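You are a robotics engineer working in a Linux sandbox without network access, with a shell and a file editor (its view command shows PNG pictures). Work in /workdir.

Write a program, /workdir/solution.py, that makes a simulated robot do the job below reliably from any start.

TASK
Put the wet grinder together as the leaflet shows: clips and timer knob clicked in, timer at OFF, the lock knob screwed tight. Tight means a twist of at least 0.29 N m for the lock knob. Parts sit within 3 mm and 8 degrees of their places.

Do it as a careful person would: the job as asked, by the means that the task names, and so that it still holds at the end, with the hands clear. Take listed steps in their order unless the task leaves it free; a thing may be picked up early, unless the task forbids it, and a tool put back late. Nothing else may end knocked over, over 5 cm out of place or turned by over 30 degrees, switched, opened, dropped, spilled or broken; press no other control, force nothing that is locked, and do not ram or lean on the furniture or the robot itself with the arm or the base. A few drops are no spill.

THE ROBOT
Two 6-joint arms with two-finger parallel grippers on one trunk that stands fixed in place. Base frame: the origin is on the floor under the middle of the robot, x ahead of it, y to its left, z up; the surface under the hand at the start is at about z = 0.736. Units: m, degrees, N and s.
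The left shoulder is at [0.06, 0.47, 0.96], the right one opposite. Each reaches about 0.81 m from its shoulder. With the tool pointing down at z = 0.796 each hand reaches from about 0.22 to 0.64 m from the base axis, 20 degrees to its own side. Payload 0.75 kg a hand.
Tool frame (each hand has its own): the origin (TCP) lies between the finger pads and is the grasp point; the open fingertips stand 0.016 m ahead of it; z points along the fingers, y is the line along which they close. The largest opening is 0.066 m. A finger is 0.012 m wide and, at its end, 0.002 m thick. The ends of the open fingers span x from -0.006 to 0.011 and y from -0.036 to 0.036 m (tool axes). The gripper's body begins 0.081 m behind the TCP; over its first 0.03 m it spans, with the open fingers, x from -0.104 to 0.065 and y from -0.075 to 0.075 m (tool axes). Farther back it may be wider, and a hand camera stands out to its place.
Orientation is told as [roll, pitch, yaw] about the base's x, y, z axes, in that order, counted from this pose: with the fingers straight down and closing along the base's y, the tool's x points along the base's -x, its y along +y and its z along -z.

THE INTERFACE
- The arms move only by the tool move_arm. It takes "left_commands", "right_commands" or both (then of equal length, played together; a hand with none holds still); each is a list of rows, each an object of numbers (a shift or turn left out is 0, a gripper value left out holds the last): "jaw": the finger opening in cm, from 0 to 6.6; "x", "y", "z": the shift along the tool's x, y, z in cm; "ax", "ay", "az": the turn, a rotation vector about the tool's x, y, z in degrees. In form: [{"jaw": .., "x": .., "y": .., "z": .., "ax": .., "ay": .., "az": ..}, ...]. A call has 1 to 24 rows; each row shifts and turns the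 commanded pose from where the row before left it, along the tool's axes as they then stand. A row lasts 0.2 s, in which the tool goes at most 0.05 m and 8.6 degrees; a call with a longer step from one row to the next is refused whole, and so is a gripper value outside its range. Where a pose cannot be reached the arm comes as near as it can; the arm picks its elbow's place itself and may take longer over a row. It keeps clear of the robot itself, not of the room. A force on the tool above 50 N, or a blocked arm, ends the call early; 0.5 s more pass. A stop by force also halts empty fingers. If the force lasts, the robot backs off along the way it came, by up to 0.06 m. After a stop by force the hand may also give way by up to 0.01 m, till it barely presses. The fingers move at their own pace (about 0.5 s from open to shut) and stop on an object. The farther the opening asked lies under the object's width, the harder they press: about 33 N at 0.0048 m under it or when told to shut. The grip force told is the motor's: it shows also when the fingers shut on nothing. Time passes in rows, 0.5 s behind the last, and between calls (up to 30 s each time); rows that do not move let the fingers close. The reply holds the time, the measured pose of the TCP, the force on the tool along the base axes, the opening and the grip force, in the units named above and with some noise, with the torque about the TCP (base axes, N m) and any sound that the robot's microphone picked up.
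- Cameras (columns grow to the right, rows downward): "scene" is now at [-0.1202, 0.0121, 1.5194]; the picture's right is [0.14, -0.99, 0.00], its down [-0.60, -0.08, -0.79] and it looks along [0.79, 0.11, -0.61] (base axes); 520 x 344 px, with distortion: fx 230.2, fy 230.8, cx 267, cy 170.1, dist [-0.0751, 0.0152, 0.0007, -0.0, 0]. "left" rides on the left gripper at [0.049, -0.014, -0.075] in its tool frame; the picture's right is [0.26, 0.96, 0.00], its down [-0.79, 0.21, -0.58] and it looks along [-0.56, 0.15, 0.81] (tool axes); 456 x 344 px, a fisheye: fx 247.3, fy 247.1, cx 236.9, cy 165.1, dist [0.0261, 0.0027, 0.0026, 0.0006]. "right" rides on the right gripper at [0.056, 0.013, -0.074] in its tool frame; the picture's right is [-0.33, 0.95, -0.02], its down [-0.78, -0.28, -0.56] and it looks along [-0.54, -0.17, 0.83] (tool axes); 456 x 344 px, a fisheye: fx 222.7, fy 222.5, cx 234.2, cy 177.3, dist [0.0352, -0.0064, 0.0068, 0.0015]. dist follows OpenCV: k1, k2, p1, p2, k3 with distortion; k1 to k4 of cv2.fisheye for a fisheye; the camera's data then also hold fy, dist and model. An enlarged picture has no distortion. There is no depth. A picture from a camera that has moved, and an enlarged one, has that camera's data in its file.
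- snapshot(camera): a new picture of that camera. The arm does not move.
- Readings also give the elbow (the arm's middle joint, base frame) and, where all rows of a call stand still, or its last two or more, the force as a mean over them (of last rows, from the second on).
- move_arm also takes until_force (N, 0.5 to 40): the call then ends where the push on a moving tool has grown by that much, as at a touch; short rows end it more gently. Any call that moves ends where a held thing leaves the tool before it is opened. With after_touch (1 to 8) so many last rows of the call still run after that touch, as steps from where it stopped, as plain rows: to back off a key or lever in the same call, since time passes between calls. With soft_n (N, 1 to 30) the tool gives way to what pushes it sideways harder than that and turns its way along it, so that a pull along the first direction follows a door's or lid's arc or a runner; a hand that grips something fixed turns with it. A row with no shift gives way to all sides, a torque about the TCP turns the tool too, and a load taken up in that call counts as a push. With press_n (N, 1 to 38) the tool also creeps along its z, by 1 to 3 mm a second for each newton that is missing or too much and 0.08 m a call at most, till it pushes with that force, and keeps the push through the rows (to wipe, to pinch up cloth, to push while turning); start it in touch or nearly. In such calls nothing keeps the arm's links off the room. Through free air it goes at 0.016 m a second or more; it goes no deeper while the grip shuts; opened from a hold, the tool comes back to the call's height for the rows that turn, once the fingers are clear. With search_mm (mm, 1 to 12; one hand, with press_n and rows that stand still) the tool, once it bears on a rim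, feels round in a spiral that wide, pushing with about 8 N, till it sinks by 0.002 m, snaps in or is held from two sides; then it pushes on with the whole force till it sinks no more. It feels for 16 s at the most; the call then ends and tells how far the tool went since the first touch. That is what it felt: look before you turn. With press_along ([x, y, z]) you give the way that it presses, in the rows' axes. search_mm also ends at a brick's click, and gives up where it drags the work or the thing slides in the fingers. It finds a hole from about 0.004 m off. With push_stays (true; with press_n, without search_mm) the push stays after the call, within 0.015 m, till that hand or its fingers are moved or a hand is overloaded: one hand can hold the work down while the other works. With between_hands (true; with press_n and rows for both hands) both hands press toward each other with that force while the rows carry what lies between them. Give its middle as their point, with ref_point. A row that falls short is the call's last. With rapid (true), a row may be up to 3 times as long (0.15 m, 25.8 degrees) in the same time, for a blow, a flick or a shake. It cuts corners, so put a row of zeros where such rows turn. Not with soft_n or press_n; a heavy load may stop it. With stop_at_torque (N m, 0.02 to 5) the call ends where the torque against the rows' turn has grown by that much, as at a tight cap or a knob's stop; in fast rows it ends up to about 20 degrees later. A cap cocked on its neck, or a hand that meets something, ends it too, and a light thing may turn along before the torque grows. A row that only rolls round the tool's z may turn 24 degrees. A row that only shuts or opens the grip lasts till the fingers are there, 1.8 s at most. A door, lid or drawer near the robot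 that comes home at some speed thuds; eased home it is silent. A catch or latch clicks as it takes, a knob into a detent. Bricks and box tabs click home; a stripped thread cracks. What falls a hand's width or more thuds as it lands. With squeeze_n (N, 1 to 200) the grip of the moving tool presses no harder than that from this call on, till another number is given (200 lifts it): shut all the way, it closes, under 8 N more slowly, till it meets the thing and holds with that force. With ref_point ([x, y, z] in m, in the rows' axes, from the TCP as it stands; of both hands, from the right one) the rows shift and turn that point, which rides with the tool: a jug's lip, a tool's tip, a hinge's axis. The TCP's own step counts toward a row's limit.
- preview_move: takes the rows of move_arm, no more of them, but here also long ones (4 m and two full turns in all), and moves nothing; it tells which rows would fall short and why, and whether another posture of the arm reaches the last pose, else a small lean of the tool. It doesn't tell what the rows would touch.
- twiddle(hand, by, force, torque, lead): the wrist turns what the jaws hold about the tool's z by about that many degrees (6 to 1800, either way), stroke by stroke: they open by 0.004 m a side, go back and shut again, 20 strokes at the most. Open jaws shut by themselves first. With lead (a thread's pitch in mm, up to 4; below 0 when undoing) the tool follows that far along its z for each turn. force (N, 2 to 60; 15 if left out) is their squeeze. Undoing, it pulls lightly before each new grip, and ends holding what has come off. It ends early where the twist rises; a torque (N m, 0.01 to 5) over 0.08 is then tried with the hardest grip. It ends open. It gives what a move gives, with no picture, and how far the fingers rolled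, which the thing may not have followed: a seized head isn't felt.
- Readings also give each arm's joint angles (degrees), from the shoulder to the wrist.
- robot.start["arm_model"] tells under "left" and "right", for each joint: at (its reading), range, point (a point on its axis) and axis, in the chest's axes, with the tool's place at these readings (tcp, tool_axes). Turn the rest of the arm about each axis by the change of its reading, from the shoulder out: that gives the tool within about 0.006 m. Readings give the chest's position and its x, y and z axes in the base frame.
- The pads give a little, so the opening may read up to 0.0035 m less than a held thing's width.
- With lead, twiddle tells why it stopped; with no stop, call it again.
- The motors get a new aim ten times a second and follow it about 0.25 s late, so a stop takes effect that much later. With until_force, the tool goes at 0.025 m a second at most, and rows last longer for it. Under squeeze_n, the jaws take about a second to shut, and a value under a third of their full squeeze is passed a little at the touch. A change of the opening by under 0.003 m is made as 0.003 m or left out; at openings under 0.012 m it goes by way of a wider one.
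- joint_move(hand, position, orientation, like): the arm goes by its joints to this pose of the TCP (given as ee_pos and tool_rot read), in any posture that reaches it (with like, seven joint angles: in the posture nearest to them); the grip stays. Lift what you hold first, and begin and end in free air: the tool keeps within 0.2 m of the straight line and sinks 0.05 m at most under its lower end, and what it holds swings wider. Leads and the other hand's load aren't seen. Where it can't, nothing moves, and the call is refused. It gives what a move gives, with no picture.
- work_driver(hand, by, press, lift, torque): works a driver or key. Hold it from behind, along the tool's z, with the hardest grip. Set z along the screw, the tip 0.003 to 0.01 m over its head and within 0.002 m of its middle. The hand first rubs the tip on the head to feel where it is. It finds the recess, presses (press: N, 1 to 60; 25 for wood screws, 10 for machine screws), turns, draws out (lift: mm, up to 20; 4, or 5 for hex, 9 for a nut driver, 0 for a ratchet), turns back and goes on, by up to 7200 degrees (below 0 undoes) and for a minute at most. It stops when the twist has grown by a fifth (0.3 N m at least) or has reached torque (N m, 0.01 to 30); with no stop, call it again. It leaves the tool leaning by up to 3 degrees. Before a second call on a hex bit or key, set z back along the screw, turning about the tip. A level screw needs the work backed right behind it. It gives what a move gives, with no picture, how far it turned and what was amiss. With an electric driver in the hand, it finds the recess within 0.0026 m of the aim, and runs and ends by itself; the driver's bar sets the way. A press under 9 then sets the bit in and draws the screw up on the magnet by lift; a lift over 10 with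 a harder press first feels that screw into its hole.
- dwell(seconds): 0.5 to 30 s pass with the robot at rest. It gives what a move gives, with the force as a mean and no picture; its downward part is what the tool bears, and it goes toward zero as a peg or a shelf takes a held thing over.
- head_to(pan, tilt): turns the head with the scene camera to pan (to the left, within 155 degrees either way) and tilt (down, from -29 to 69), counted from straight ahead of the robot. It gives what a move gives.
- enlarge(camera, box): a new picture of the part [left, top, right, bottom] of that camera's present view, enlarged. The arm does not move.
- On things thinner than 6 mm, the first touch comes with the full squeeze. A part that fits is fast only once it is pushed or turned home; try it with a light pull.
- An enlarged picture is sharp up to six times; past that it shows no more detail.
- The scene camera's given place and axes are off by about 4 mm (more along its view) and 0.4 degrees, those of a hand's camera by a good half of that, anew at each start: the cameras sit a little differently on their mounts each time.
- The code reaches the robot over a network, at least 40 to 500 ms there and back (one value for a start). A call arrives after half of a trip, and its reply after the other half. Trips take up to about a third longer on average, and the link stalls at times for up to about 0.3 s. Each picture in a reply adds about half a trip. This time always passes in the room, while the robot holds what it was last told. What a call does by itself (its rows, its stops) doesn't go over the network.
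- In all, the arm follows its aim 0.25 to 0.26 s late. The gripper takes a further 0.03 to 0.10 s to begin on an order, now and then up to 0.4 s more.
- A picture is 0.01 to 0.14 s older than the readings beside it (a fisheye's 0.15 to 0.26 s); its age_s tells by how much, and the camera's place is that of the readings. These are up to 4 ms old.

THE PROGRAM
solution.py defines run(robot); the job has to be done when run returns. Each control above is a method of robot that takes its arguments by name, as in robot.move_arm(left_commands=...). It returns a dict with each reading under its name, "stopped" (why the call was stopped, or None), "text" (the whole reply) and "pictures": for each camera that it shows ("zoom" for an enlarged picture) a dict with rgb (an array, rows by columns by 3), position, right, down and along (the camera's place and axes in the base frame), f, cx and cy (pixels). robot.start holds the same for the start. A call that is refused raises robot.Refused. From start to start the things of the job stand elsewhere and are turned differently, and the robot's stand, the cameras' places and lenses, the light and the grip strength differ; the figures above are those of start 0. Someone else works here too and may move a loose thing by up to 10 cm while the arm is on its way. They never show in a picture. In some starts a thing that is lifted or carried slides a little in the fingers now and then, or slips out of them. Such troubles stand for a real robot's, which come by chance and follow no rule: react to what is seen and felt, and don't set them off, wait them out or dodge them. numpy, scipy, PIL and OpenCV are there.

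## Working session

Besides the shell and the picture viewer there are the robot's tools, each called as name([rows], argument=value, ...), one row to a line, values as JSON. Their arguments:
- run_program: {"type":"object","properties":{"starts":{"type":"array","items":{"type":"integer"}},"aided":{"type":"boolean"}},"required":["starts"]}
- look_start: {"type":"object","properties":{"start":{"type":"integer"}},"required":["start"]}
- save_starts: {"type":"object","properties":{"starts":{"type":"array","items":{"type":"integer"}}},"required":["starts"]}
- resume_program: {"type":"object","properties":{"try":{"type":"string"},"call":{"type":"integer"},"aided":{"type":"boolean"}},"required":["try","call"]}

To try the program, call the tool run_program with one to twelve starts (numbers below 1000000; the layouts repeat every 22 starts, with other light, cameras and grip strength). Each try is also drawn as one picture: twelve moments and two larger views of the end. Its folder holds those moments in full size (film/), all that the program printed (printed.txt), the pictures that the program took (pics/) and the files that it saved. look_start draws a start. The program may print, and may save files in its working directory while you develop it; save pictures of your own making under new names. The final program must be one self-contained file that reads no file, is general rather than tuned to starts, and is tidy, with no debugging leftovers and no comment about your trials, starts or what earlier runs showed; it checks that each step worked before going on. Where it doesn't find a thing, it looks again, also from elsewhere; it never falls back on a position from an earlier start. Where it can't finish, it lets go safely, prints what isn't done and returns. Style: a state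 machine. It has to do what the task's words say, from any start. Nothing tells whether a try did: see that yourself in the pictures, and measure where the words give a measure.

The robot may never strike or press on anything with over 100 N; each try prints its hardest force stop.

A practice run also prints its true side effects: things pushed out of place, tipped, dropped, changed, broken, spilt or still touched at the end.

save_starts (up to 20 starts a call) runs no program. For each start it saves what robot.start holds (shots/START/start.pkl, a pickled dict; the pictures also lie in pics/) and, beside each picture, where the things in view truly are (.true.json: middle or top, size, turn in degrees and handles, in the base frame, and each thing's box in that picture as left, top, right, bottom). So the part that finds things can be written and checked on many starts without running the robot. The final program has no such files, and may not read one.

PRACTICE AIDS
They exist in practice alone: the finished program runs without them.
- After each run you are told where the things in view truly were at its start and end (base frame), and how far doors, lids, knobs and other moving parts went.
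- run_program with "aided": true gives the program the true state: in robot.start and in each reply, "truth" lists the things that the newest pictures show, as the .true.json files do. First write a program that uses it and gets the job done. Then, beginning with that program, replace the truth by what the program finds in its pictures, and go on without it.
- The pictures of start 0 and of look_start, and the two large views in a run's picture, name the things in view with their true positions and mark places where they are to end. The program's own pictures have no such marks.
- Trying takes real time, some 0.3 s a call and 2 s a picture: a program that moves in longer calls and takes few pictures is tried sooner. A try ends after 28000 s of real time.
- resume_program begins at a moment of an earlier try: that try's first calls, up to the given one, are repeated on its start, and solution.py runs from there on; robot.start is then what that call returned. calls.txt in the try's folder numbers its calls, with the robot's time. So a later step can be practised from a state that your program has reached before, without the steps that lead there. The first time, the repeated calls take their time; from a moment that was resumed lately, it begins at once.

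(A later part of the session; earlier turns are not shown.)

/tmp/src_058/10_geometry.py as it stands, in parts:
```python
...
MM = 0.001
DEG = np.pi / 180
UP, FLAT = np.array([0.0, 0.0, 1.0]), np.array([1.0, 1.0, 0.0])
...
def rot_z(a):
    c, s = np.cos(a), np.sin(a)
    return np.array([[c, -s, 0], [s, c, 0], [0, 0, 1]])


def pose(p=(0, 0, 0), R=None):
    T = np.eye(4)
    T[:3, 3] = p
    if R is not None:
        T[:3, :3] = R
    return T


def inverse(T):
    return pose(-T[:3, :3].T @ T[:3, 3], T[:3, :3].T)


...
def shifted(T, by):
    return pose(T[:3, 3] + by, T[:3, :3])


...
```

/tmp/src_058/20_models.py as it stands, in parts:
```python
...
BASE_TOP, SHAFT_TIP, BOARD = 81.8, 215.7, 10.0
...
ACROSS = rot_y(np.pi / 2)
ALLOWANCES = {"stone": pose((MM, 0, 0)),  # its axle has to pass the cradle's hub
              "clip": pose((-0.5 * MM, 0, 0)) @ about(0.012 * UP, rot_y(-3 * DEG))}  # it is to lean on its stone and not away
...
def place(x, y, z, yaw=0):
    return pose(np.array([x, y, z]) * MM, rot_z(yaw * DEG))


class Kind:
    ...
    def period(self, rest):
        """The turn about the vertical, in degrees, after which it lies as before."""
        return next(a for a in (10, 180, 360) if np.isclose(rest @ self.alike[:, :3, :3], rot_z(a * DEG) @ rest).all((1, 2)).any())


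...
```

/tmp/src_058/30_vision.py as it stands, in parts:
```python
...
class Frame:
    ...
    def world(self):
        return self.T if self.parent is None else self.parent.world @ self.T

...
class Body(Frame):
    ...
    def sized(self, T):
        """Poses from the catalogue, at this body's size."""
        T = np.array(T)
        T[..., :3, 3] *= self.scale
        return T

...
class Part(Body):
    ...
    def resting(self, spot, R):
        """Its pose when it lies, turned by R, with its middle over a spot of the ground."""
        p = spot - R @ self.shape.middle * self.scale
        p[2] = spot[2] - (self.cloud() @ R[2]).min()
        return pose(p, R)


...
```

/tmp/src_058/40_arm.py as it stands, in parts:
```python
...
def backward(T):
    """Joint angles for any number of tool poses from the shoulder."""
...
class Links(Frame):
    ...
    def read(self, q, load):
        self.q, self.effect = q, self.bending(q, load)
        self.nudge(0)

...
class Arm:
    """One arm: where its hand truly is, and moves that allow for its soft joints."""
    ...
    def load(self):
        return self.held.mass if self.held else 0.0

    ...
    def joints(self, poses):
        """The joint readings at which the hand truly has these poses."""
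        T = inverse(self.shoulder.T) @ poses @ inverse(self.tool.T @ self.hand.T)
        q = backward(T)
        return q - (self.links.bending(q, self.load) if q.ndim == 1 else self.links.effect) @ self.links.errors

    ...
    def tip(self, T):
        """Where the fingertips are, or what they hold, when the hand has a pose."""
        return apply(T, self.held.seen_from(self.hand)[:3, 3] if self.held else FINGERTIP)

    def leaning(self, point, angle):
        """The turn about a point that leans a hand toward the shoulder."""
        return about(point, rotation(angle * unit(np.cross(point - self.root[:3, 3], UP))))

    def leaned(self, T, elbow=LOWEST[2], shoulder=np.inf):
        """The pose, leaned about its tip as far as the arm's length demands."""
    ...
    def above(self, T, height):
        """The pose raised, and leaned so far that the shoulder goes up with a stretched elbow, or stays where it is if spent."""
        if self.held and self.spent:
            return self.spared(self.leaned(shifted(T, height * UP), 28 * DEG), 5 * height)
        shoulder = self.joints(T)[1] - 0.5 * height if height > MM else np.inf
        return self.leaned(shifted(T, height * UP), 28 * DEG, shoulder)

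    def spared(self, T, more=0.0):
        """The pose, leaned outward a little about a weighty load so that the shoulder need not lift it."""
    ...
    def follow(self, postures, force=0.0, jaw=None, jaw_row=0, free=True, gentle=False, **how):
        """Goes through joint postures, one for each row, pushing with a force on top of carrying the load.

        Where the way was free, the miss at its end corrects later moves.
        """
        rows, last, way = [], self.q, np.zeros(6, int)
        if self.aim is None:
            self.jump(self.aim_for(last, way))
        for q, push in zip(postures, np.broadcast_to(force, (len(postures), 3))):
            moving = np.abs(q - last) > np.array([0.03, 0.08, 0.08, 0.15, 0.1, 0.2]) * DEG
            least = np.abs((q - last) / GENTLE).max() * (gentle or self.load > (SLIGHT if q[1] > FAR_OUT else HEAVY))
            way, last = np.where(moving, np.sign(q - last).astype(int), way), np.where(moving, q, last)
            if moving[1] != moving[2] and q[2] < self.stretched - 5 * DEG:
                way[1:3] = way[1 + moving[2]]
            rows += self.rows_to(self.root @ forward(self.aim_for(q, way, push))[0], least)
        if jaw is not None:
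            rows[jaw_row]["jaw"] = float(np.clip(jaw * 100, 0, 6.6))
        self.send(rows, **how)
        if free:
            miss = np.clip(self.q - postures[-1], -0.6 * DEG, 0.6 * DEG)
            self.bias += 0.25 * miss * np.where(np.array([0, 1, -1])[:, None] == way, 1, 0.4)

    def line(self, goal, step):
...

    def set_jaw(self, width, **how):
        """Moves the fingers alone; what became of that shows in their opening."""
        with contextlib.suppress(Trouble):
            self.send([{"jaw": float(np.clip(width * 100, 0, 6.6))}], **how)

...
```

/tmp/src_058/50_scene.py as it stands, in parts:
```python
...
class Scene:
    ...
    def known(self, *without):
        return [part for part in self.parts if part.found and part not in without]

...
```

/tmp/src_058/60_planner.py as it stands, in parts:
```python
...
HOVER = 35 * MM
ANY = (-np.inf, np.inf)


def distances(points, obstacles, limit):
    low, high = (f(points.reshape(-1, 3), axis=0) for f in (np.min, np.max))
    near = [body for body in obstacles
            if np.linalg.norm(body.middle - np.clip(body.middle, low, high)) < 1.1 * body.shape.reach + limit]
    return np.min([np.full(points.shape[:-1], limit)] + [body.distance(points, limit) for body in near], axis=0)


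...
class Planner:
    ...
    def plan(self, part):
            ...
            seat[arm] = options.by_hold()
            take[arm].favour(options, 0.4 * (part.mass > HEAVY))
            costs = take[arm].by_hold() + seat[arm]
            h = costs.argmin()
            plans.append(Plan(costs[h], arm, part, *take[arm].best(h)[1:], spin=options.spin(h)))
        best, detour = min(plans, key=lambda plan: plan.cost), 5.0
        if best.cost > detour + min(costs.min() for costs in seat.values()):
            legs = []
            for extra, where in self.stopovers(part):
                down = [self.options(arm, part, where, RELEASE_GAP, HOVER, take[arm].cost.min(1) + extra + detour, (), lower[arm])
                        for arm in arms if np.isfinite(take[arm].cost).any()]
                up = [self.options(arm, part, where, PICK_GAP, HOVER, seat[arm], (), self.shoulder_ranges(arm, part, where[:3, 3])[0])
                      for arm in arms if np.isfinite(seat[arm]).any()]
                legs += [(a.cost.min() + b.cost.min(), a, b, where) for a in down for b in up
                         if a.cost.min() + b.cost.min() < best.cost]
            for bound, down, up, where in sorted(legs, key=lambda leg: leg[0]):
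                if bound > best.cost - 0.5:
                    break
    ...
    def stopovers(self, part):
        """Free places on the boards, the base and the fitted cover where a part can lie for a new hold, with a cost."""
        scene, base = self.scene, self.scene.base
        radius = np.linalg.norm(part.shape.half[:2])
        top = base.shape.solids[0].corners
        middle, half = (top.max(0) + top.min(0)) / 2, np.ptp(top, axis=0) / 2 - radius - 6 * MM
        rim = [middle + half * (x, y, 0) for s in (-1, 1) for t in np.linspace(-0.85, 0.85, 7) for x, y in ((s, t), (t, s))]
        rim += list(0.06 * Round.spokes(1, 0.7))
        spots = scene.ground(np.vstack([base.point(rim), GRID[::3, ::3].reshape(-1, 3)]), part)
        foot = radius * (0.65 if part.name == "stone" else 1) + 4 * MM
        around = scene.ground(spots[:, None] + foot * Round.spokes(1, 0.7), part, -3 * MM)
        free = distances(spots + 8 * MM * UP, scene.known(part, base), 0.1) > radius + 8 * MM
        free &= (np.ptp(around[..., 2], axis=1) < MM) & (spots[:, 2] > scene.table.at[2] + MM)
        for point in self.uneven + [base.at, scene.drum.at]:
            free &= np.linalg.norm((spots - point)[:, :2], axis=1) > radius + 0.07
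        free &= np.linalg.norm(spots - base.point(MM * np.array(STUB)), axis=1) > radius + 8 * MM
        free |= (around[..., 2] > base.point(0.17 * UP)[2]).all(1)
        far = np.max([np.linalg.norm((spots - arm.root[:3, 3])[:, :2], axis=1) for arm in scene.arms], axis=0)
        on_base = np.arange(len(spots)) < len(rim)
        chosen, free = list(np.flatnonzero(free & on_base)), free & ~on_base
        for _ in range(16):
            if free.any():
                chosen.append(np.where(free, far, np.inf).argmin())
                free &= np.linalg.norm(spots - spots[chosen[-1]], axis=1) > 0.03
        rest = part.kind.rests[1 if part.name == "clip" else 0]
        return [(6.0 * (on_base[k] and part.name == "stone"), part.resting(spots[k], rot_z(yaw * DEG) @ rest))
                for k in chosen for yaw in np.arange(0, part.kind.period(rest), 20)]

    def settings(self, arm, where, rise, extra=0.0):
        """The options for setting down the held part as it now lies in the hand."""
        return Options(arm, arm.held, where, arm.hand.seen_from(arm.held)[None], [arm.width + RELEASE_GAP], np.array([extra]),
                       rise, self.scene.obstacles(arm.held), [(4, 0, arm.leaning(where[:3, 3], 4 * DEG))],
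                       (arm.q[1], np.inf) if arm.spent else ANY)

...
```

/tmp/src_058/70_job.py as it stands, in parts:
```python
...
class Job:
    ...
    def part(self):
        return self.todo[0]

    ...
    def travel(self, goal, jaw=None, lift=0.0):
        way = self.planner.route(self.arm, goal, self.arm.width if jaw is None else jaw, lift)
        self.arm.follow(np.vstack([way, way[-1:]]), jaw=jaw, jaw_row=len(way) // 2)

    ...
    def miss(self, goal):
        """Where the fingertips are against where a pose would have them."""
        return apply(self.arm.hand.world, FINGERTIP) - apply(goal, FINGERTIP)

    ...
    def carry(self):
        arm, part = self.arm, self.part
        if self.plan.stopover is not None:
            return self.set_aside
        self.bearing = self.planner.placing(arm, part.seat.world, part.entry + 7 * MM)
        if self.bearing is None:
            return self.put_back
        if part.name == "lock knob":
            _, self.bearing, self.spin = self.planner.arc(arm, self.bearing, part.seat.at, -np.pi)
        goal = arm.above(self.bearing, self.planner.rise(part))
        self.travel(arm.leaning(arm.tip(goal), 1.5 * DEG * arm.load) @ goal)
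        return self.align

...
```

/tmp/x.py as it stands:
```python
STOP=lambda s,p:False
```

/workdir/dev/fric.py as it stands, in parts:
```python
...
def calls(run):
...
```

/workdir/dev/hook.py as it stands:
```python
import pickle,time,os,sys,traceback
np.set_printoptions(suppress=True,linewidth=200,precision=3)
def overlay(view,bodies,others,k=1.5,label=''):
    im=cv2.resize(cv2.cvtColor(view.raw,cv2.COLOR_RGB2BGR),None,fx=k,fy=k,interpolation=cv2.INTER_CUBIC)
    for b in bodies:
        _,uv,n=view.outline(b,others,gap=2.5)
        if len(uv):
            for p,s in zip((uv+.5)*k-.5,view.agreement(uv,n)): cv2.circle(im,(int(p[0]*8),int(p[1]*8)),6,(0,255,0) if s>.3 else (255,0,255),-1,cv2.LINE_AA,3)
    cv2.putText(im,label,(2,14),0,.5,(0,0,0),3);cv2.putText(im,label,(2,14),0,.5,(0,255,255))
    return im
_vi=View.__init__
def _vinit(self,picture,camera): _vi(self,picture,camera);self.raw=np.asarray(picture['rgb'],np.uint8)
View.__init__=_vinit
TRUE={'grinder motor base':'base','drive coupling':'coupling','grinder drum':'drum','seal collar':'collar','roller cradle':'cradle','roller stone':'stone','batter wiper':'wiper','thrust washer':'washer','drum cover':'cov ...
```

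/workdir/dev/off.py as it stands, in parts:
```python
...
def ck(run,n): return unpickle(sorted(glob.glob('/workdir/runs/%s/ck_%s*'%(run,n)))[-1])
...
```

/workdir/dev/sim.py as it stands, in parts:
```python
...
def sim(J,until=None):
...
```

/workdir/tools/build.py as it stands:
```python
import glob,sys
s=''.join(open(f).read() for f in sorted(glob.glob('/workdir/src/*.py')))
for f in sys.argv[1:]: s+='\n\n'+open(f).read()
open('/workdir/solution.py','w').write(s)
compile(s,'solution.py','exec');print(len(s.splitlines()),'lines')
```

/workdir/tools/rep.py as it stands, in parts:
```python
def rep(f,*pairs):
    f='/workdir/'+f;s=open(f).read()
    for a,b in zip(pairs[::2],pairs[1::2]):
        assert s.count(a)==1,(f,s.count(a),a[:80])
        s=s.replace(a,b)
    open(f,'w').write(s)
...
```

```bash
cd /workdir && grep -n "STUB =\|STUB," src/20_models.py | head -3; grep -n -A4 "def stone_shape" src/20_models.py; grep -n -A14 "def resting\|def ground\|def obstacles\|def known" src/*.py | grep -v "^--" | cut -c1-190 | head -70
```

```text
31:STUB = (-120.2, -63.4, BASE_TOP)
66:def stone_shape():
67-    return Shape(Round(-19.8, 19.8, 27.9, axes=ACROSS), Round(-22.1, -19.8, 25.6, 27.9, axes=ACROSS),
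68-                 Round(19.8, 22.1, 27.9, 25.6, axes=ACROSS), Round(-30, 30, 4.8, axes=ACROSS))
69-
70-
src/30_vision.py:106:    def resting(self, spot, R):
src/30_vision.py-107-        """Its pose when it lies, turned by R, with its middle over a spot of the ground."""
src/30_vision.py-108-        p = spot - R @ self.shape.middle * self.scale
src/30_vision.py-109-        p[2] = spot[2] - (self.cloud() @ R[2]).min()
src/30_vision.py-110-        return pose(p, R)
src/30_vision.py-111-
src/30_vision.py-112-
src/30_vision.py-113-def camera_pose(picture):
src/30_vision.py-114-    u, _, vt = np.linalg.svd(np.array([picture["right"], picture["down"], picture["along"]]).T)
src/30_vision.py-115-    return pose(picture["position"], u @ vt)
src/30_vision.py-116-
src/30_vision.py-117-
src/30_vision.py-118-def doubled(normals):
src/30_vision.py-119-    x, y = normals[..., 0], normals[..., 1]
src/30_vision.py-120-    return np.stack([x * x - y * y, 2 * x * y], -1)
src/50_scene.py:87:    def known(self, *without):
src/50_scene.py-88-        return [part for part in self.parts if part.found and part not in without]
src/50_scene.py-89-
src/50_scene.py-90-    def screens(self):
src/50_scene.py-91-        """All that can stand in the way of a look."""
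src/50_scene.py-92-        return self.known() + [body for arm in self.arms for body in arm.fingers]
src/50_scene.py-93-
src/50_scene.py:94:    def obstacles(self, *without):
src/50_scene.py-95-        hand = [self.helper.palm, *self.helper.fingers] if self.helper else []
src/50_scene.py-96-        return self.known(*without) + self.boards + [self.table, self.deck] + hand
src/50_scene.py-97-
src/50_scene.py-98-    def supports(self, part):
src/50_scene.py-99-        """What the part can lie on, from the table up, each with its height."""
src/50_scene.py-100-        tops = [(self.table, 0)] + [(board, BOARD) for board in self.boards]
src/50_scene.py-101-        tops += [(body, TOPS[body.name]) for body in self.known(part) if body.name in TOPS]
src/50_scene.py-102-        return sorted(((body, body.point(top * MM * UP)[2]) for body, top in tops), key=lambda support: support[1])
src/50_scene.py-103-
src/50_scene.py:104:    def ground(self, points, part=None, brink=3 * MM):
src/50_scene.py-105-        """The points let down onto what is under them, or onto a board whose edge is nearer than the brink."""
src/50_scene.py-106-        points = np.array(points, float)
src/50_scene.py-107-        for body, height in self.supports(part):
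src/50_scene.py-108-            margin = brink if body in self.boards else 3 * MM
src/50_scene.py-109-            points[body.distance(points * FLAT + (height - 4 * MM) * UP, margin + MM) < margin, 2] = height
src/50_scene.py-110-        return points
src/50_scene.py-111-
src/50_scene.py:112:    def grounded(self, part, T, eye):
src/50_scene.py-113-        """A pose moved along the line of sight onto the highest support that is then under it."""
src/50_scene.py-114-        middle, bottom = apply(T, part.shape.middle), apply(T, part.cloud())[:, 2].min()
src/50_scene.py-115-        for _, height in self.supports(part)[::-1]:
src/50_scene.py-116-            shift = (middle - eye) * (height - bottom) / (middle - eye)[2]
src/50_scene.py-117-            if abs(self.ground([middle + shift], part, min(part.shape.half[:2].min(), 0.02))[0, 2] - height) < MM:
src/50_scene.py-118-                break
src/50_scene.py-119-        return shifted(T, shift)
src/50_scene.py-120-
src/50_scene.py-121-    # the table and the boards
src/50_scene.py-122-
src/50_scene.py-123-    def overview(self):
src/50_scene.py-124-        return self.head.zoom(GRID[[0, -1]][:, [0, 160, -1]].reshape(-1, 3) + (self.table.at[2] + 0.02) * UP)
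src/50_scene.py-125-
src/50_scene.py-126-    def survey(self):
src/60_planner.py:237:    def resting_place(self, arm):
src/60_planner.py-238-        """The free place where the held part is most easily set down, if there is one."""
src/60_planner.py-239-        places = [(self.settings(arm, where, HOVER, extra), where) for extra, where in self.stopovers(arm.held)]
src/60_planner.py-240-        best = (np.inf, None)
src/60_planner.py-241-        for options, where in sorted(places, key=lambda place: place[0].cost.min()):
src/60_planner.py-242-            if options.cost.min() < best[0] and options.best()[0] < best[0]:
src/60_planner.py-243-                best = (options.best()[0], where)
src/60_planner.py-244-        return best[1]
src/60_planner.py-245-
src/60_planner.py-246-    def pressing(self, part, busy):
src/60_planner.py-247-        """The plan for pressing on a part with the shut fingertips."""
src/60_planner.py-248-        presses, plans = CLIP_PRESSES if part.name == "clip" else KNOB_PRESSES, []
src/60_planner.py-249-        helps = [(0.4 * cost, spin, motion) for cost, spin, motion in self.spins(part) if not self.scene.helper]
src/60_planner.py-250-        for arm in (arm for arm in self.scene.arms if arm is not self.scene.helper):
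src/60_planner.py-251-            extra = np.array([press.cost for press in presses]) + 0.5 * (arm is not busy)
```

```bash
cd /workdir && cat > /tmp/e.py <<'E'
from rep import rep
rep('src/60_planner.py',
'''        return [(6.0 * (on_base[k] and part.name == "stone"), part.resting(spots[k], rot_z(yaw * DEG) @ rest))
                for k in chosen for yaw in np.arange(0, part.kind.period(rest), 20)]
''','''        ledge = [T for T in base.world @ base.sized(LEDGE) if distances(T[:3, 3], scene.known(part, base, scene.drum), 0.1) > radius]
        return ledge * (part.name == "stone") + [part.resting(spots[k], rot_z(yaw * DEG) @ rest)
                                                 for k in chosen for yaw in np.arange(0, part.kind.period(rest), 20)]
''',
'for a new hold, with a cost."""','for a new hold."""',
'for extra, where in self.stopovers(part):','for where in self.stopovers(part):',
'take[arm].cost.min(1) + extra + detour','take[arm].cost.min(1) + detour',
'def settings(self, arm, where, rise, extra=0.0):','def settings(self, arm, where, rise):',
'np.array([extra]),','np.zeros(1),',
'[(self.settings(arm, where, HOVER, extra), where) for extra, where in self.stopovers(arm.held)]','[(self.settings(arm, where, HOVER), where) for where in self.stopovers(arm.held)]')
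rep('src/20_models.py','''ALLOWANCES = {''','''LEDGE = [pose(R=rot_z(a * DEG)) @ place(-133, 0, BASE_TOP + 27.9) for a in (-24, -12, 0, 12)]  # for a stone, beside the drum
ALLOWANCES = {''')
E
PYTHONPATH=tools python /tmp/e.py; sed -n 1,38p src/20_models.py; cat > /tmp/t5.py <<'E'
exec(open('/workdir/dev/sim.py').read().split("if __name__")[0])
def note(*w): print(*w)
J=ck('058_start37','168_choose')
_p=Planner.plan
def plan(s,part):
    p=_p(s,part);print('   ',p.cost,p.arm.side,p.arm.joints(p.hand)/DEG,p.stopover is not None and p.stopover[:3,3],part.seat.world[:3,3]);return p
Planner.plan=plan
print(sim(J,'clip'))
E
python /tmp/t5.py
```

```text
# ---------------------------------------------------------------- the gripper

FINGERTIP = np.array([2.3, 0, 17.1]) * MM
WIDEST = 66 * MM

FINGERS = {s: Shape(loft((17.1, -2.6, 7.2, s * 0.2, s * 1.4), (-35, -21.2, 17.3, s * 5.5, s * 24.7)),
                    loft((-35, -21.2, 17.3, s * 5.5, s * 24.7), (-62, -31, 20, s * 6.5, s * 24.7),
                         (-78, -31, 20, s * 6.5, s * 24.7), drawn=False),
                    Round(6.2, 24.7, 22, at=(12.9, 0, -62.7), axes=rot_x(-s * np.pi / 2), drawn=False))
           for s in (-1, 1)}


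def palm_shape(camera):
    """The gripper behind its fingers, with the hand camera that stands out to the given place."""
    x, y, z = camera / MM
    bracket = loft((-92, -106, -100, -24, 24), (-108, -114, -56, -24, 24), (-140, -114, -30, -24, 24), drawn=False)
    return Shape(bracket, *[box(*sides, drawn=False) for sides in (
        (-40, 24, -76, 76, -108, -81), (-60, 30, -30, 30, -160, -108), (-40, 40, -45, 45, -240, -160),
        (24, x + 12, y - 12, y + 12, z - 24, z + 8))])


DECK = Shape(box(-300, 185, -620, 620, 400, 845, drawn=False))


# ---------------------------------------------------------------- the grinder

BASE_TOP, SHAFT_TIP, BOARD = 81.8, 215.7, 10.0
SHAFT = np.outer(np.arange(SHAFT_TIP - 3, BASE_TOP, -8), UP) * MM
STUB = (-120.2, -63.4, BASE_TOP)
DRUM_FLOOR = 13.0
TOPS = {"base": BASE_TOP, "drum": DRUM_FLOOR, "cover": 9.0}  # the levels on parts at which other things can lie
ACROSS = rot_y(np.pi / 2)
LEDGE = [pose(R=rot_z(a * DEG)) @ place(-133, 0, BASE_TOP + 27.9) for a in (-24, -12, 0, 12)]  # for a stone, beside the drum
ALLOWANCES = {"stone": pose((MM, 0, 0)),  # its axle has to pass the cradle's hub
              "clip": pose((-0.5 * MM, 0, 0)) @ about(0.012 * UP, rot_y(-3 * DEG))}  # it is to lean on its stone and not away
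Traceback (most recent call last):
  File "/tmp/t5.py", line 1, in <module>
    exec(open('/workdir/dev/sim.py').read().split("if __name__")[0])
    ~~~~^^^^^^^^^^^^^^^^^^^^^^^^^^^^^^^^^^^^^^^^^^^^^^^^^^^^^^^^^^^^
  File "<string>", line 3, in <module>
  File "<string>", line 2, in <module>
  File "/workdir/src/20_models.py", line 35, in <module>
    LEDGE = [pose(R=rot_z(a * DEG)) @ place(-133, 0, BASE_TOP + 27.9) for a in (-24, -12, 0, 12)]  # for a stone, beside the drum
                                      ^^^^^
NameError: name 'place' is not defined. Did you mean: 'slice'?
```

```bash
cd /workdir && cat > /tmp/e.py <<'E'
from rep import rep
rep('src/20_models.py','''LEDGE = [pose(R=rot_z(a * DEG)) @ place(-133, 0, BASE_TOP + 27.9) for a in (-24, -12, 0, 12)]  # for a stone, beside the drum
''','')
rep('src/60_planner.py','''ANY = (-np.inf, np.inf)
''','''ANY = (-np.inf, np.inf)
LEDGE = [pose(R=rot_z(a * DEG)) @ place(-133, 0, BASE_TOP + 27.9) for a in (-24, -12, 0, 12)]  # for a stone, beside the drum
''')
E
PYTHONPATH=tools python /tmp/e.py; python /tmp/t5.py
```

```text
    14.00706406389213 right [ 28.898  38.533  88.344  19.775  36.631 -77.008] [0.266 0.083 0.853] [0.389 0.171 0.879]
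    15.222703516821898 right [ 28.898  38.533  88.344  19.775  36.631 -77.008] [0.266 0.083 0.853] [0.399 0.082 0.879]
plan stone right 14.00706406389213 21.52214432121903 True 0.0
    2.17355653429985 left [-62.008  23.932  94.949   1.592  62.524 -81.973] False [0.389 0.171 0.879]
    0.9680079678746359 left [-62.008  23.932  94.949   1.592  62.524 -81.973] False [0.399 0.082 0.879]
plan stone left 0.9680079678746359 0.3226436745883916 False 0.0
    14.46511510213153 right [ 36.352  46.658  74.575  28.277  37.561 -76.215] [0.266 0.083 0.853] [0.389 0.171 0.879]
plan stone right 14.46511510213153 29.317344605488273 True 0.0
    2.17355653429985 left [-62.008  23.932  94.949   1.592  62.524 -81.973] False [0.389 0.171 0.879]
plan stone left 2.17355653429985 0.3226436745883916 False -59.99999999999999
    0.5917018226733315 left [-62.008  23.932  94.949   1.592  62.524 -81.973] False [0.43  0.154 0.879]
plan stone left 0.5917018226733315 0.3226436745883916 False 0.0
ston:r14.0/22>(16s) ston:l1.0/0(13s) ston:r14.5/29>(8s) turnl-60 ston:l0.6/0(6s)
```

```bash
cd /workdir && cat > solution.py <<'E'
import pickle
def run(robot):
    L={n:kw for n,k,kw,r in pickle.load(open('/workdir/runs/058_start42/calls.pkl','rb'))}
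    def go(name,rows):
        r=robot.move_arm(right_commands=rows);print(name,r['right_joint angles'],r['right_contact_force'],r['right_ee_pos'],r['stopped'])
    go('140',L[140]['right_commands'])
    go('zero',[{},{}])
    for k,row in enumerate(L[142]['right_commands']): go('142.%d'%k,[row])
E
```

```text
(no output)
```

resume_program(try="058_start42", call=139)

```text
start 42: the program ran to its end; ended at 326 s after 8 calls; force stops 1, the hardest at 50 N; side effects: wg stone1 is still touched; wg base is still touched; picture: runs/059_start42/film.png
truly, at the start (base frame, m): grinder motor base middle [0.566, -0.02, 0.843], turned -78.0 degrees; drive coupling middle [0.417, -0.205, 0.753], turned -47.0 degrees; grinder drum middle [0.388, 0.289, 0.792], turned 112.0 degrees; seal collar middle [0.405, -0.272, 0.752], turned 162.0 degrees; roller cradle middle [0.689, -0.275, 0.778], turned -69.0 degrees; roller stone middle [0.573, -0.208, 0.774], turned 97.0 degrees; batter wiper middle [0.716, -0.414, 0.768], turned -175.0 degrees; roller stone middle [0.578, -0.325, 0.774], turned 92.0 degrees; batter wiper middle [0.612, -0.418, 0.768], turned -153.0 degrees; pressure sleeve middle [0.551, 0.395, 0.758], turned -71.0 degrees; thrust washer middle [0.447, -0.341, 0.752], turned -125.0 degrees; drum cover middle [0.749, 0.274, 0.761], turned -33.0 degrees; axle clip middle [0.501, -0.235, 0.752], turned -176.0 degrees; axle clip middle [0.488, -0.307, 0.759], turned 91.0 degrees; lock knob middle [0.415, -0.433, 0.761], turned -52.0 degrees; timer knob middle [0.508, -0.365, 0.759], turned -103.0 degrees
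truly, at the end (base frame, m): grinder motor base middle [0.442, -0.009, 0.843], turned -75.0 degrees; drive coupling middle [0.462, -0.004, 0.823], turned -132.0 degrees; grinder drum middle [0.462, -0.004, 0.872], turned 38.0 degrees; seal collar middle [0.461, -0.004, 0.88], turned -134.0 degrees; roller cradle middle [0.461, -0.005, 0.88], turned -74.0 degrees; roller stone middle [0.573, -0.208, 0.774], turned 97.0 degrees; batter wiper middle [0.716, -0.414, 0.768], turned -175.0 degrees; roller stone middle [0.449, 0.038, 0.874], turned 105.0 degrees; pressure sleeve middle [0.551, 0.395, 0.758], turned -71.0 degrees; thrust washer middle [0.447, -0.341, 0.752], turned -125.0 degrees; drum cover middle [0.749, 0.274, 0.761], turned -33.0 degrees; axle clip middle [0.501, -0.235, 0.752], turned -177.0 degrees; axle clip middle [0.488, -0.307, 0.759], turned 91.0 degrees; lock knob middle [0.415, -0.433, 0.761], turned -52.0 degrees; timer knob middle [0.508, -0.365, 0.759], turned -103.0 degrees; parts board middle [0.557, 0.278, 0.743], turned -89.0 degrees
140 [48.3, 47.1, 0.0, 39.8, 12.2, 71.2, 120.9] [27.6, 31.8, -3.9] [0.4515, 0.0304, 0.956] None
zero [48.3, 47.1, 0.0, 39.9, 12.2, 71.1, 120.9] [6.2, 8.2, 1.8] [0.4516, 0.0303, 0.9553] None
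142.0 [48.3, 48.3, 0.0, 41.3, 12.2, 70.3, 120.3] [4.0, 4.0, 2.3] [0.4509, 0.0288, 0.9345] None
142.1 [48.6, 50.5, 0.0, 41.7, 12.0, 69.8, 120.3] [3.7, 3.5, 3.2] [0.4479, 0.0291, 0.9076] None
142.2 [48.7, 50.5, 0.0, 43.5, 12.1, 67.4, 119.8] [6.1, 6.1, 4.9] [0.4485, 0.031, 0.8986] None
142.3 [48.7, 50.6, 0.0, 46.0, 12.1, 64.4, 118.8] [10.3, 7.9, 3.0] [0.4496, 0.0302, 0.8849] None
142.4 [48.7, 50.6, 0.0, 46.2, 12.2, 64.0, 118.8] [17.1, 16.5, 13.5] [0.4501, 0.0307, 0.8844] None
142.5 [48.7, 50.6, 0.0, 46.2, 12.2, 64.0, 118.8] [16.7, 17.3, 12.7] [0.4501, 0.0307, 0.8844] None
```

```bash
cd /workdir && cat > /tmp/e.py <<'E'
from rep import rep
rep('src/40_arm.py',
'''        if self.held and self.spent:
            return self.spared(self.leaned(shifted(T, height * UP), 28 * DEG), 5 * height)
        shoulder = self.joints(T)[1] - 0.5 * height if height > MM else np.inf
''','''        shoulder = self.joints(T)[1] - 0.5 * height if height > MM else np.inf
        if self.held and self.spent:
            return self.spared(self.leaned(shifted(T, height * UP), 28 * DEG, max(shoulder, self.q[1])), 5 * height)
''',
'"""The pose raised, and leaned so far that the shoulder goes up with a stretched elbow, or stays where it is if spent."""',
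'"""The pose raised, and leaned so far that the shoulder goes up with a stretched elbow; if spent, no higher than it is."""',
'''            moving = np.abs(q - last) > np.array([0.03, 0.08, 0.08, 0.15, 0.1, 0.2]) * DEG
''','''            slight = max(0.08, 0.1 * np.abs(q - last)[1:3].max() / DEG)
            moving = np.abs(q - last) > np.array([0.03, slight, slight, 0.15, 0.1, 0.2]) * DEG
''',
'''            miss = np.clip(self.q - postures[-1], -0.6 * DEG, 0.6 * DEG)
            self.bias += 0.25 * miss * np.where(np.array([0, 1, -1])[:, None] == way, 1, 0.4)
''','''            miss = self.q - postures[-1]
            self.bias += 0.25 * np.clip(miss, -0.6 * DEG, 0.6 * DEG) * np.where(np.array([0, 1, -1])[:, None] == way, 1, 0.4)
            if abs(miss[1]) > 0.7 * DEG:  # after a stall, the robot may drop its aim without saying so
                self.aim = None
''',
'''    def set_jaw(self, width, **how):''','''    def set_jaw(self, width, **how):''')
rep('src/70_job.py',
'''        if part.name == "lock knob":
            _, self.bearing, self.spin =''','''        if arm.spent and arm.joints(self.bearing)[1] < arm.q[1] - 3 * DEG:
            arm.spent = False
            return self.carry
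        if part.name == "lock knob":
            _, self.bearing, self.spin =''',
'self.travel(arm.leaning(arm.tip(goal), 1.5 * DEG * arm.load) @ goal)',
'''goal = arm.leaning(arm.tip(goal), 1.5 * DEG * arm.load) @ goal
        self.travel(arm.spared(goal) if arm.spent else goal)''')
E
PYTHONPATH=tools python /tmp/e.py; grep -n "\.aim" src/*.py | cut -c1-150
cat > /tmp/t8.py <<'E'
# how often does a free move end with a shoulder miss > .7 deg: not logged, so only print the route for the failed case
exec(open('/workdir/dev/off.py').read())
J=ck('058_start42','135_carry');arm=J.arm
def send(rows,**k): pass
A=[]
_r=Arm.rows_to
def rows_to(s,aim,least): A.append(backward(inverse(s.root)@aim)/DEG);return _r(s,aim,least)
Arm.rows_to=rows_to;arm.send=send
_f=Arm.follow
def follow(s,p,*a,**k):
    _f(s,p,*a,**k)
    for x,y in zip(p,A): print((x/DEG)[:3].round(2),y[1:3].round(1))
Arm.follow=follow
J.carry()
E
python /tmp/t8.py | awk 'NR<12||NR>22'
```

```text
src/40_arm.py:121:        self.aim = None  # the pose that the robot was last told, while that is known exactly
src/40_arm.py:212:        self.aim, like = None, np.degrees(np.insert(q * [-self.sign, 1, 1, -self.sign, 1, -self.sign], 2, 0))
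src/40_arm.py:216:        self.aim = aim
src/40_arm.py:223:        twist = difference(aim, self.aim)
src/40_arm.py:227:            step = self.aim[:3, :3].T @ twist.reshape(2, 3).T / count
src/40_arm.py:229:            self.aim = nudged(self.aim, twist / count)
src/40_arm.py:233:        aim, self.aim = self.aim, None
src/40_arm.py:239:        self.aim = aim
src/40_arm.py:251:        if self.aim is None:
src/40_arm.py:252:            self.jump(self.aim_for(last, way))
src/40_arm.py:260:            rows += self.rows_to(self.root @ forward(self.aim_for(q, way, push))[0], least)
src/40_arm.py:268:                self.aim = None
src/40_arm.py:290:            if self.aim is not None:
src/70_job.py:244:            strained = arm.aim is None or np.linalg.norm(arm.force) > 44 and not self.scene.helper
[ 7.83 39.55 78.43] [37.5 77.4]
[ 7.95 39.59 74.56] [37.5 73.5]
[ 8.07 39.58 69.85] [37.5 68.8]
[ 8.16 39.56 65.35] [37.4 64.3]
[ 8.22 39.55 60.98] [37.4 59.9]
[ 8.25 39.58 56.64] [37.4 55.6]
[ 8.27 39.65 52.26] [36.  51.2]
[ 8.26 39.61 48.1 ] [35.9 47. ]
[ 9.79 39.6  46.3 ] [35.9 45.2]
[12.23 39.6  45.88] [35.9 44.8]
[14.65 39.6  45.47] [35.9 44.4]
[41.99 39.6  40.83] [35.8 39.7]
[44.15 39.6  40.46] [35.8 39.3]
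[46.29 39.6  40.09] [35.8 39. ]
[48.22 39.6  39.77] [35.8 38.6]
[48.22 39.82 39.77] [39.2 39.5]
[48.22 41.98 39.77] [41.3 39.4]
[48.23 43.96 40.07] [43.3 39.7]
[48.25 44.64 41.95] [44.  41.6]
[48.26 44.89 43.07] [44.2 42.8]
[48.26 44.89 43.07] [44.2 42.8]
```

```bash
cd /workdir
python tools/build.py dev/hook.py dev/dbg.py /tmp/x.py && rm -rf /tmp/src_060 && cp -r src /tmp/src_060
```

```text
2789 lines
```

run_program(starts=[59,64,46,47,52])

```text
start 59: the program ran to its end; ended at 1206 s after 568 calls; force stops 0; side effects: none; picture: runs/060_start59/film.png
truly, at the start (base frame, m): grinder motor base middle [0.5, 0.139, 0.852], turned -82.0 degrees; drive coupling middle [0.358, -0.034, 0.758], turned 107.0 degrees; grinder drum middle [0.396, 0.438, 0.797], turned -178.0 degrees; seal collar middle [0.495, -0.262, 0.757], turned 113.0 degrees; roller cradle middle [0.637, -0.122, 0.785], turned 154.0 degrees; roller stone middle [0.508, -0.068, 0.78], turned 91.0 degrees; batter wiper middle [0.646, -0.273, 0.774], turned 117.0 degrees; roller stone middle [0.511, -0.175, 0.78], turned 91.0 degrees; batter wiper middle [0.574, -0.242, 0.774], turned -86.0 degrees; thrust washer middle [0.414, -0.161, 0.757], turned -145.0 degrees; drum cover middle [0.743, 0.401, 0.765], turned 38.0 degrees; axle clip middle [0.411, -0.052, 0.757], turned -47.0 degrees; axle clip middle [0.419, -0.101, 0.757], turned -141.0 degrees; lock knob middle [0.381, -0.271, 0.766], turned -123.0 degrees; timer knob middle [0.426, -0.237, 0.765], turned -98.0 degrees; parts board middle [0.51, -0.17, 0.749], turned -89.0 degrees
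truly, at the end (base frame, m): grinder motor base middle [0.387, 0.118, 0.852], turned -90.0 degrees; grinder drum middle [0.409, 0.118, 0.882], turned 142.0 degrees; seal collar middle [0.409, 0.118, 0.891], turned 71.0 degrees; roller cradle middle [0.409, 0.118, 0.89], turned 90.0 degrees; roller stone middle [0.408, 0.164, 0.879], turned -90.0 degrees; batter wiper middle [0.346, 0.118, 0.887], turned 89.0 degrees; roller stone middle [0.409, 0.071, 0.878], turned 90.0 degrees; batter wiper middle [0.472, 0.117, 0.887], turned -90.0 degrees; pressure sleeve middle [0.409, 0.118, 0.932], turned 156.0 degrees; thrust washer middle [0.409, 0.118, 0.946], turned -49.0 degrees; drum cover middle [0.409, 0.118, 0.933], turned -15.0 degrees; axle clip middle [0.409, 0.192, 0.897], turned -89.0 degrees; axle clip middle [0.409, 0.044, 0.897], turned 90.0 degrees; lock knob middle [0.409, 0.118, 0.965], turned -45.0 degrees; timer knob middle [0.287, 0.053, 0.84], turned -90.0 degrees; parts board middle [0.504, 0.414, 0.747], turned -87.0 degrees
The grinder is put together.
left: []

start 64: the program ran to its end; ended at 1295 s after 638 calls; force stops 0; side effects: none; picture: runs/060_start64/film.png
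truly, at the start (base frame, m): grinder motor base middle [0.566, -0.02, 0.843], turned -78.0 degrees; drive coupling middle [0.417, -0.205, 0.753], turned -47.0 degrees; grinder drum middle [0.388, 0.289, 0.792], turned 112.0 degrees; seal collar middle [0.405, -0.272, 0.752], turned 162.0 degrees; roller cradle middle [0.689, -0.275, 0.778], turned -69.0 degrees; roller stone middle [0.573, -0.208, 0.774], turned 97.0 degrees; batter wiper middle [0.716, -0.414, 0.768], turned -175.0 degrees; roller stone middle [0.578, -0.325, 0.774], turned 92.0 degrees; batter wiper middle [0.612, -0.418, 0.768], turned -153.0 degrees; pressure sleeve middle [0.551, 0.395, 0.758], turned -71.0 degrees; thrust washer middle [0.447, -0.341, 0.752], turned -125.0 degrees; drum cover middle [0.749, 0.274, 0.761], turned -33.0 degrees; axle clip middle [0.501, -0.235, 0.752], turned -176.0 degrees; axle clip middle [0.488, -0.307, 0.759], turned 91.0 degrees; lock knob middle [0.415, -0.433, 0.761], turned -52.0 degrees; timer knob middle [0.508, -0.365, 0.759], turned -103.0 degrees
truly, at the end (base frame, m): grinder motor base middle [0.44, -0.006, 0.843], turned -74.0 degrees; grinder drum middle [0.46, 0.0, 0.872], turned 47.0 degrees; seal collar middle [0.46, 0.0, 0.88], turned -130.0 degrees; roller cradle middle [0.46, 0.0, 0.88], turned -75.0 degrees; roller stone middle [0.472, -0.044, 0.868], turned 106.0 degrees; batter wiper middle [0.519, 0.016, 0.877], turned -75.0 degrees; roller stone middle [0.449, 0.043, 0.868], turned 106.0 degrees; batter wiper middle [0.402, -0.016, 0.877], turned 105.0 degrees; pressure sleeve middle [0.46, -0.001, 0.92], turned -136.0 degrees; thrust washer middle [0.46, 0.0, 0.933], turned -148.0 degrees; drum cover middle [0.46, 0.0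, 0.92], turned -7.0 degrees; axle clip middle [0.442, 0.068, 0.886], turned -75.0 degrees; axle clip middle [0.479, -0.069, 0.886], turned 106.0 degrees; lock knob middle [0.46, -0.001, 0.951], turned -27.0 degrees; timer knob middle [0.364, -0.092, 0.831], turned -73.0 degrees
the coupling is not where it was
The grinder is put together.
left: []

start 46: the program ran to its end; ended at 1070 s after 543 calls; force stops 0; side effects: none; picture: runs/060_start46/film.png
truly, at the start (base frame, m): grinder motor base middle [0.48, 0.014, 0.843], turned -76.0 degrees; drive coupling middle [0.381, -0.2, 0.754], turned 27.0 degrees; grinder drum middle [0.37, 0.306, 0.792], turned -174.0 degrees; seal collar middle [0.485, -0.307, 0.753], turned 82.0 degrees; roller cradle middle [0.668, -0.265, 0.779], turned 63.0 degrees; roller stone middle [0.556, -0.18, 0.775], turned 118.0 degrees; batter wiper middle [0.662, -0.382, 0.768], turned -79.0 degrees; roller stone middle [0.556, -0.312, 0.775], turned -90.0 degrees; batter wiper middle [0.537, -0.388, 0.768], turned 55.0 degrees; pressure sleeve middle [0.497, 0.421, 0.758], turned -69.0 degrees; thrust washer middle [0.409, -0.269, 0.752], turned 30.0 degrees; drum cover middle [0.641, 0.303, 0.761], turned -139.0 degrees; axle clip middle [0.449, -0.212, 0.759], turned 47.0 degrees; axle clip middle [0.505, -0.254, 0.753], turned 51.0 degrees; lock knob middle [0.424, -0.41, 0.761], turned -63.0 degrees; timer knob middle [0.459, -0.361, 0.76], turned 51.0 degrees
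truly, at the end (base frame, m): grinder motor base middle [0.418, 0.003, 0.843], turned -80.0 degrees; grinder drum middle [0.438, 0.006, 0.871], turned -163.0 degrees; roller cradle middle [0.438, 0.006, 0.879], turned 99.0 degrees; roller stone middle [0.445, -0.037, 0.868], turned 99.0 degrees; batter wiper middle [0.497, 0.015, 0.876], turned -81.0 degrees; roller stone middle [0.431, 0.049, 0.868], turned -81.0 degrees; batter wiper middle [0.378, -0.004, 0.876], turned 99.0 degrees; pressure sleeve middle [0.438, 0.006, 0.919], turned -70.0 degrees; thrust washer middle [0.438, 0.006, 0.933], turned 87.0 degrees; drum cover middle [0.439, 0.006, 0.92], turned 180.0 degrees; axle clip middle [0.449, -0.064, 0.886], turned 102.0 degrees; axle clip middle [0.427, 0.075, 0.886], turned -81.0 degrees; lock knob middle [0.438, 0.006, 0.95], turned -152.0 degrees; timer knob middle [0.334, -0.074, 0.831], turned -79.0 degrees
the right arm was stopped: stopped in row 4 (right hand): the held thing left the tool; the commanded pose is now the measured one
the washer has slipped out of the fingers
The grinder is put together.
left: []

start 47: the program ran to its end; ended at 1181 s after 552 calls; force stops 0; side effects: none; picture: runs/060_start47/film.png
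truly, at the start (base frame, m): grinder motor base middle [0.494, 0.064, 0.842], turned -95.0 degrees; drive coupling middle [0.353, -0.15, 0.751], turned -120.0 degrees; grinder drum middle [0.415, 0.338, 0.788], turned 175.0 degrees; seal collar middle [0.431, -0.219, 0.75], turned 115.0 degrees; roller cradle middle [0.615, -0.176, 0.777], turned -112.0 degrees; roller stone middle [0.502, -0.141, 0.773], turned 90.0 degrees; batter wiper middle [0.636, -0.309, 0.766], turned -58.0 degrees; roller stone middle [0.506, -0.248, 0.773], turned 94.0 degrees; batter wiper middle [0.533, -0.322, 0.766], turned 124.0 degrees; pressure sleeve middle [0.606, 0.347, 0.754], turned -131.0 degrees; thrust washer middle [0.348, -0.293, 0.75], turned -64.0 degrees; drum cover middle [0.731, 0.309, 0.757], turned -74.0 degrees; axle clip middle [0.415, -0.151, 0.757], turned 103.0 degrees; axle clip middle [0.354, -0.235, 0.75], turned -158.0 degrees; lock knob middle [0.371, -0.386, 0.759], turned 3.0 degrees; timer knob middle [0.415, -0.281, 0.757], turned -51.0 degrees
truly, at the end (base frame, m): grinder motor base middle [0.408, 0.037, 0.842], turned -98.0 degrees; grinder drum middle [0.429, 0.034, 0.871], turned 147.0 degrees; roller cradle middle [0.429, 0.035, 0.879], turned 81.0 degrees; roller stone middle [0.435, 0.079, 0.867], turned 81.0 degrees; batter wiper middle [0.49, 0.025, 0.876], turned -99.0 degrees; roller stone middle [0.423, -0.01, 0.867], turned -99.0 degrees; batter wiper middle [0.369, 0.044, 0.876], turned 81.0 degrees; pressure sleeve middle [0.429, 0.034, 0.919], turned -179.0 degrees; thrust washer middle [0.429, 0.035, 0.933], turned -112.0 degrees; drum cover middle [0.429, 0.034, 0.92], turned -106.0 degrees; axle clip middle [0.44, 0.106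, 0.885], turned -98.0 degrees; axle clip middle [0.418, -0.036, 0.885], turned 81.0 degrees; lock knob middle [0.429, 0.035, 0.951], turned 146.0 degrees; timer knob middle [0.304, -0.012, 0.83], turned -96.0 degrees
the clip is not where it was
The grinder is put together.
left: []

start 52: the program ran to its end; ended at 1522 s after 742 calls; force stops 9, the hardest at 60 N; side effects: none; picture: runs/060_start52/film.png
truly, at the start (base frame, m): grinder motor base middle [0.497, 0.112, 0.855], turned -98.0 degrees; drive coupling middle [0.358, -0.126, 0.761], turned 24.0 degrees; grinder drum middle [0.321, 0.399, 0.8], turned -99.0 degrees; seal collar middle [0.336, -0.192, 0.76], turned -81.0 degrees; roller cradle middle [0.645, -0.142, 0.788], turned -169.0 degrees; roller stone middle [0.515, -0.098, 0.783], turned 95.0 degrees; batter wiper middle [0.595, -0.259, 0.777], turned -146.0 degrees; roller stone middle [0.526, -0.195, 0.783], turned -85.0 degrees; batter wiper middle [0.518, -0.266, 0.777], turned -89.0 degrees; pressure sleeve middle [0.507, 0.493, 0.765], turned 1.0 degrees; thrust washer middle [0.346, -0.24, 0.76], turned 54.0 degrees; drum cover middle [0.624, 0.417, 0.768], turned 46.0 degrees; axle clip middle [0.441, -0.11, 0.767], turned 23.0 degrees; axle clip middle [0.435, -0.148, 0.76], turned 124.0 degrees; lock knob middle [0.372, -0.323, 0.77], turned -164.0 degrees; timer knob middle [0.42, -0.249, 0.768], turned 15.0 degrees
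truly, at the end (base frame, m): grinder motor base middle [0.41, 0.098, 0.855], turned -101.0 degrees; grinder drum middle [0.43, 0.094, 0.884], turned 172.0 degrees; roller cradle middle [0.431, 0.094, 0.893], turned -102.0 degrees; roller stone middle [0.422, 0.048, 0.881], turned 78.0 degrees; batter wiper middle [0.493, 0.081, 0.89], turned -101.0 degrees; roller stone middle [0.44, 0.139, 0.881], turned 78.0 degrees; batter wiper middle [0.37, 0.106, 0.89], turned 78.0 degrees; pressure sleeve middle [0.431, 0.094, 0.934], turned -50.0 degrees; thrust washer middle [0.43, 0.094, 0.948], turned 166.0 degrees; drum cover middle [0.431, 0.093, 0.935], turned 12.0 degrees; axle clip middle [0.416, 0.021, 0.899], turned -101.0 degrees; axle clip middle [0.446, 0.166, 0.899], turned -101.0 degrees; lock knob middle [0.431, 0.094, 0.967], turned 128.0 degrees; timer knob middle [0.3, 0.053, 0.842], turned -101.0 degrees; parts board middle [0.493, 0.403, 0.751], turned -85.0 degrees
the clip does not go into its place
the clip does not go into its place
the left arm was stopped: stopped in row 4 (left hand): the force on the tool passed its limit at 50 N (the readings are from after the stop); the commanded pose is now the measured one
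the left arm was stopped: stopped in row 3 (left hand): the force on the tool passed its limit at 50 N (the readings are from after the stop); the commanded pose is now the measured one
the lock knob does not find the thread
The grinder is put together.
left: []
```

```bash
cd /workdir && cat > tools/sum.py <<'E'
# short account of runs: retries, stops
import sys,glob,pickle,re
for d in [d for a in sys.argv[1:] for d in sorted(glob.glob('/workdir/runs/'+a+'*'))]:
    L=pickle.load(open(d+'/calls.pkl','rb'));stops=[n for n,k,kw,r in L if r.get('stopped')];out=[];st=''
    for l in open(d+'/log.txt'):
        w=l.split();n=int(w[0])
        while stops and stops[0]<=n: out.append('STOP%d(%s)'%(stops.pop(0),st))
        if w[2]=='==': st=w[3]+' '+w[4]
        if w[2]=='==' and w[3] in('put_back','draw_near','find','examine','steady_cradle'): out.append('%d:%s'%(n,st))
        if w[2]=='insert' and w[3]!='0': out.append('%d:%s#%s'%(n,st.split()[1],w[3]))
        if w[2]=='TROUBLE' and 'stopped' not in l: out.append('%d:!%s'%(n,' '.join(w[4:11])))
        if w[2]=='screw': last=' '.join(w[3:])
    print(d.split('/')[-1],' '.join(out),'| screw',globals().pop('last',None))
E
python tools/sum.py 060 058_start40; awk '$1>=370 && $1<=470' runs/060_start52/log.txt | grep -v look | cut -c1-130 | head -70
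```

```text
060_start46 89:drum#1 STOP333(pick washer) 333:!washer has slipped out of the fingers 338:find washer | screw -75.0 0.545 0.255 23.4 -0.175
060_start47 240:!clip is not where it was 244:find clip | screw -75.0 0.41 0.24 23.4 -0.366
060_start52 289:clip#1 291:clip#2 293:clip#3 295:clip#4 297:clip#5 299:clip#6 300:!clip does not go into its place STOP324(insert clip) STOP327(insert clip) 327:clip#1 STOP330(insert clip) 330:clip#2 STOP333(insert clip) 333:clip#3 STOP336(insert clip) 336:clip#4 STOP339(insert clip) 339:clip#5 STOP342(insert clip) 342:clip#6 344:!clip does not go into its place STOP365(align clip) STOP385(align clip) 386:put_back clip 585:!lock knob does not find the thread | screw -40.0 0.485 0.135 37.2 -0.526
060_start59  | screw -40.0 0.71 0.07 30.4 -1.9
060_start64 51:!coupling is not where it was 55:find coupling 591:draw_near cover | screw -40.0 0.545 0.245 30.4 0.036
058_start40 411:draw_near cover 436:!timer knob is not where it was 440:find timer | screw -75.0 0.6 0.26 23.4 0.091
373 760s align [-1.8, 8.8, -27.6, 0.7, 0.9, -8.3] [-2.7, 0.3, 1.5, -1.0, -26.1, 0.1]
378 767s align [-1.6, 10.6, -23.5, 1.4, -0.8, -8.5] [-3.1, 0.3, 1.5, -1.3, -23.5, 0.5]
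383 774s align [2.8, 11.1, -16.4, -1.7, 3.9, -8.2] [-3.4, 0.3, 2.6, -1.5, -26.8, 0.1]
385 782s TROUBLE the left arm was stopped: stopped in row 3 (left hand): the force on the tool passed its limit at 50 N (the readi
385 782s == recover clip cpu 134 mem 485
386 782s == put_back clip cpu 135 mem 485
386 782s == set_aside clip cpu 136 mem 485
397 802s == choose clip cpu 137 mem 485
397 802s plan clip right 9.0 0.158 True 0.0
397 802s == pick clip cpu 141 mem 485
406 824s at grip [0.668, 0.334, 0.446]
407 825s width 24.0 25.1
408 826s == carry clip cpu 141 mem 485
408 826s == set_aside clip cpu 141 mem 485
416 839s == choose clip cpu 142 mem 485
416 839s plan clip left 6.9 58.1 False 30.0
416 839s == turn_cradle clip cpu 147 mem 485
416 839s stroke left 30.0 30.0 4.6
425 862s at grip [-2.4, -1.5, -1.6]
426 863s width 24.0 25.4
430 868s turned -41.7
430 868s == choose clip cpu 149 mem 485
430 868s plan clip left 5.2 58.1 False 0.0
430 868s == pick clip cpu 150 mem 485
437 885s at grip [0.3, 0.6, 1.5]
438 886s width 24.0 25.1
439 888s == carry clip cpu 151 mem 485
440 894s == align clip cpu 152 mem 485
442 894s align [-2.8, -4.6, -14.2, 0.3, -1.6, -0.2] [-0.6, 0.0, -0.2, 0.9, 0.9, -0.3]
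446 899s align [2.3, -1.2, 1.5, 0.2, -0.2, 0.4] [-0.6, 0.1, -0.3, 1.1, 1.3, -0.4]
450 905s == insert clip cpu 154 mem 485
451 908s SOUND ['heard: snap']
451 908s insert 0 [-1.7, -0.3, -3.8] [15.6, -8.8, 20.3]
451 908s == release clip cpu 154 mem 485
455 912s seated clip True [-1.0, 0.3, -0.2, 0.4, 1.5, 1.1]
455 912s == choose clip cpu 154 mem 485
455 912s == click clip cpu 154 mem 485
455 912s == tick_off clip cpu 154 mem 485
455 912s == choose wiper cpu 154 mem 485
455 912s plan wiper right 3.9 29.9 False 0.0
455 912s == pick wiper cpu 157 mem 485
463 931s at grip [-0.8, -0.5, -1.0]
464 932s width 15.7 16.3
465 934s == carry wiper cpu 158 mem 485
466 939s == align wiper cpu 158 mem 485
467 939s align [1.3, -2.9, -34.9, -1.0, 0.8, -1.0] [-0.783, 0.038, -0.166, -0.554, -0.227, -0.417]
469 942s align [1.2, 0.7, 3.6, 0.2, 0.1, -0.2] [-0.721, 0.05, -0.355, -0.545, -0.677, -0.461]
```

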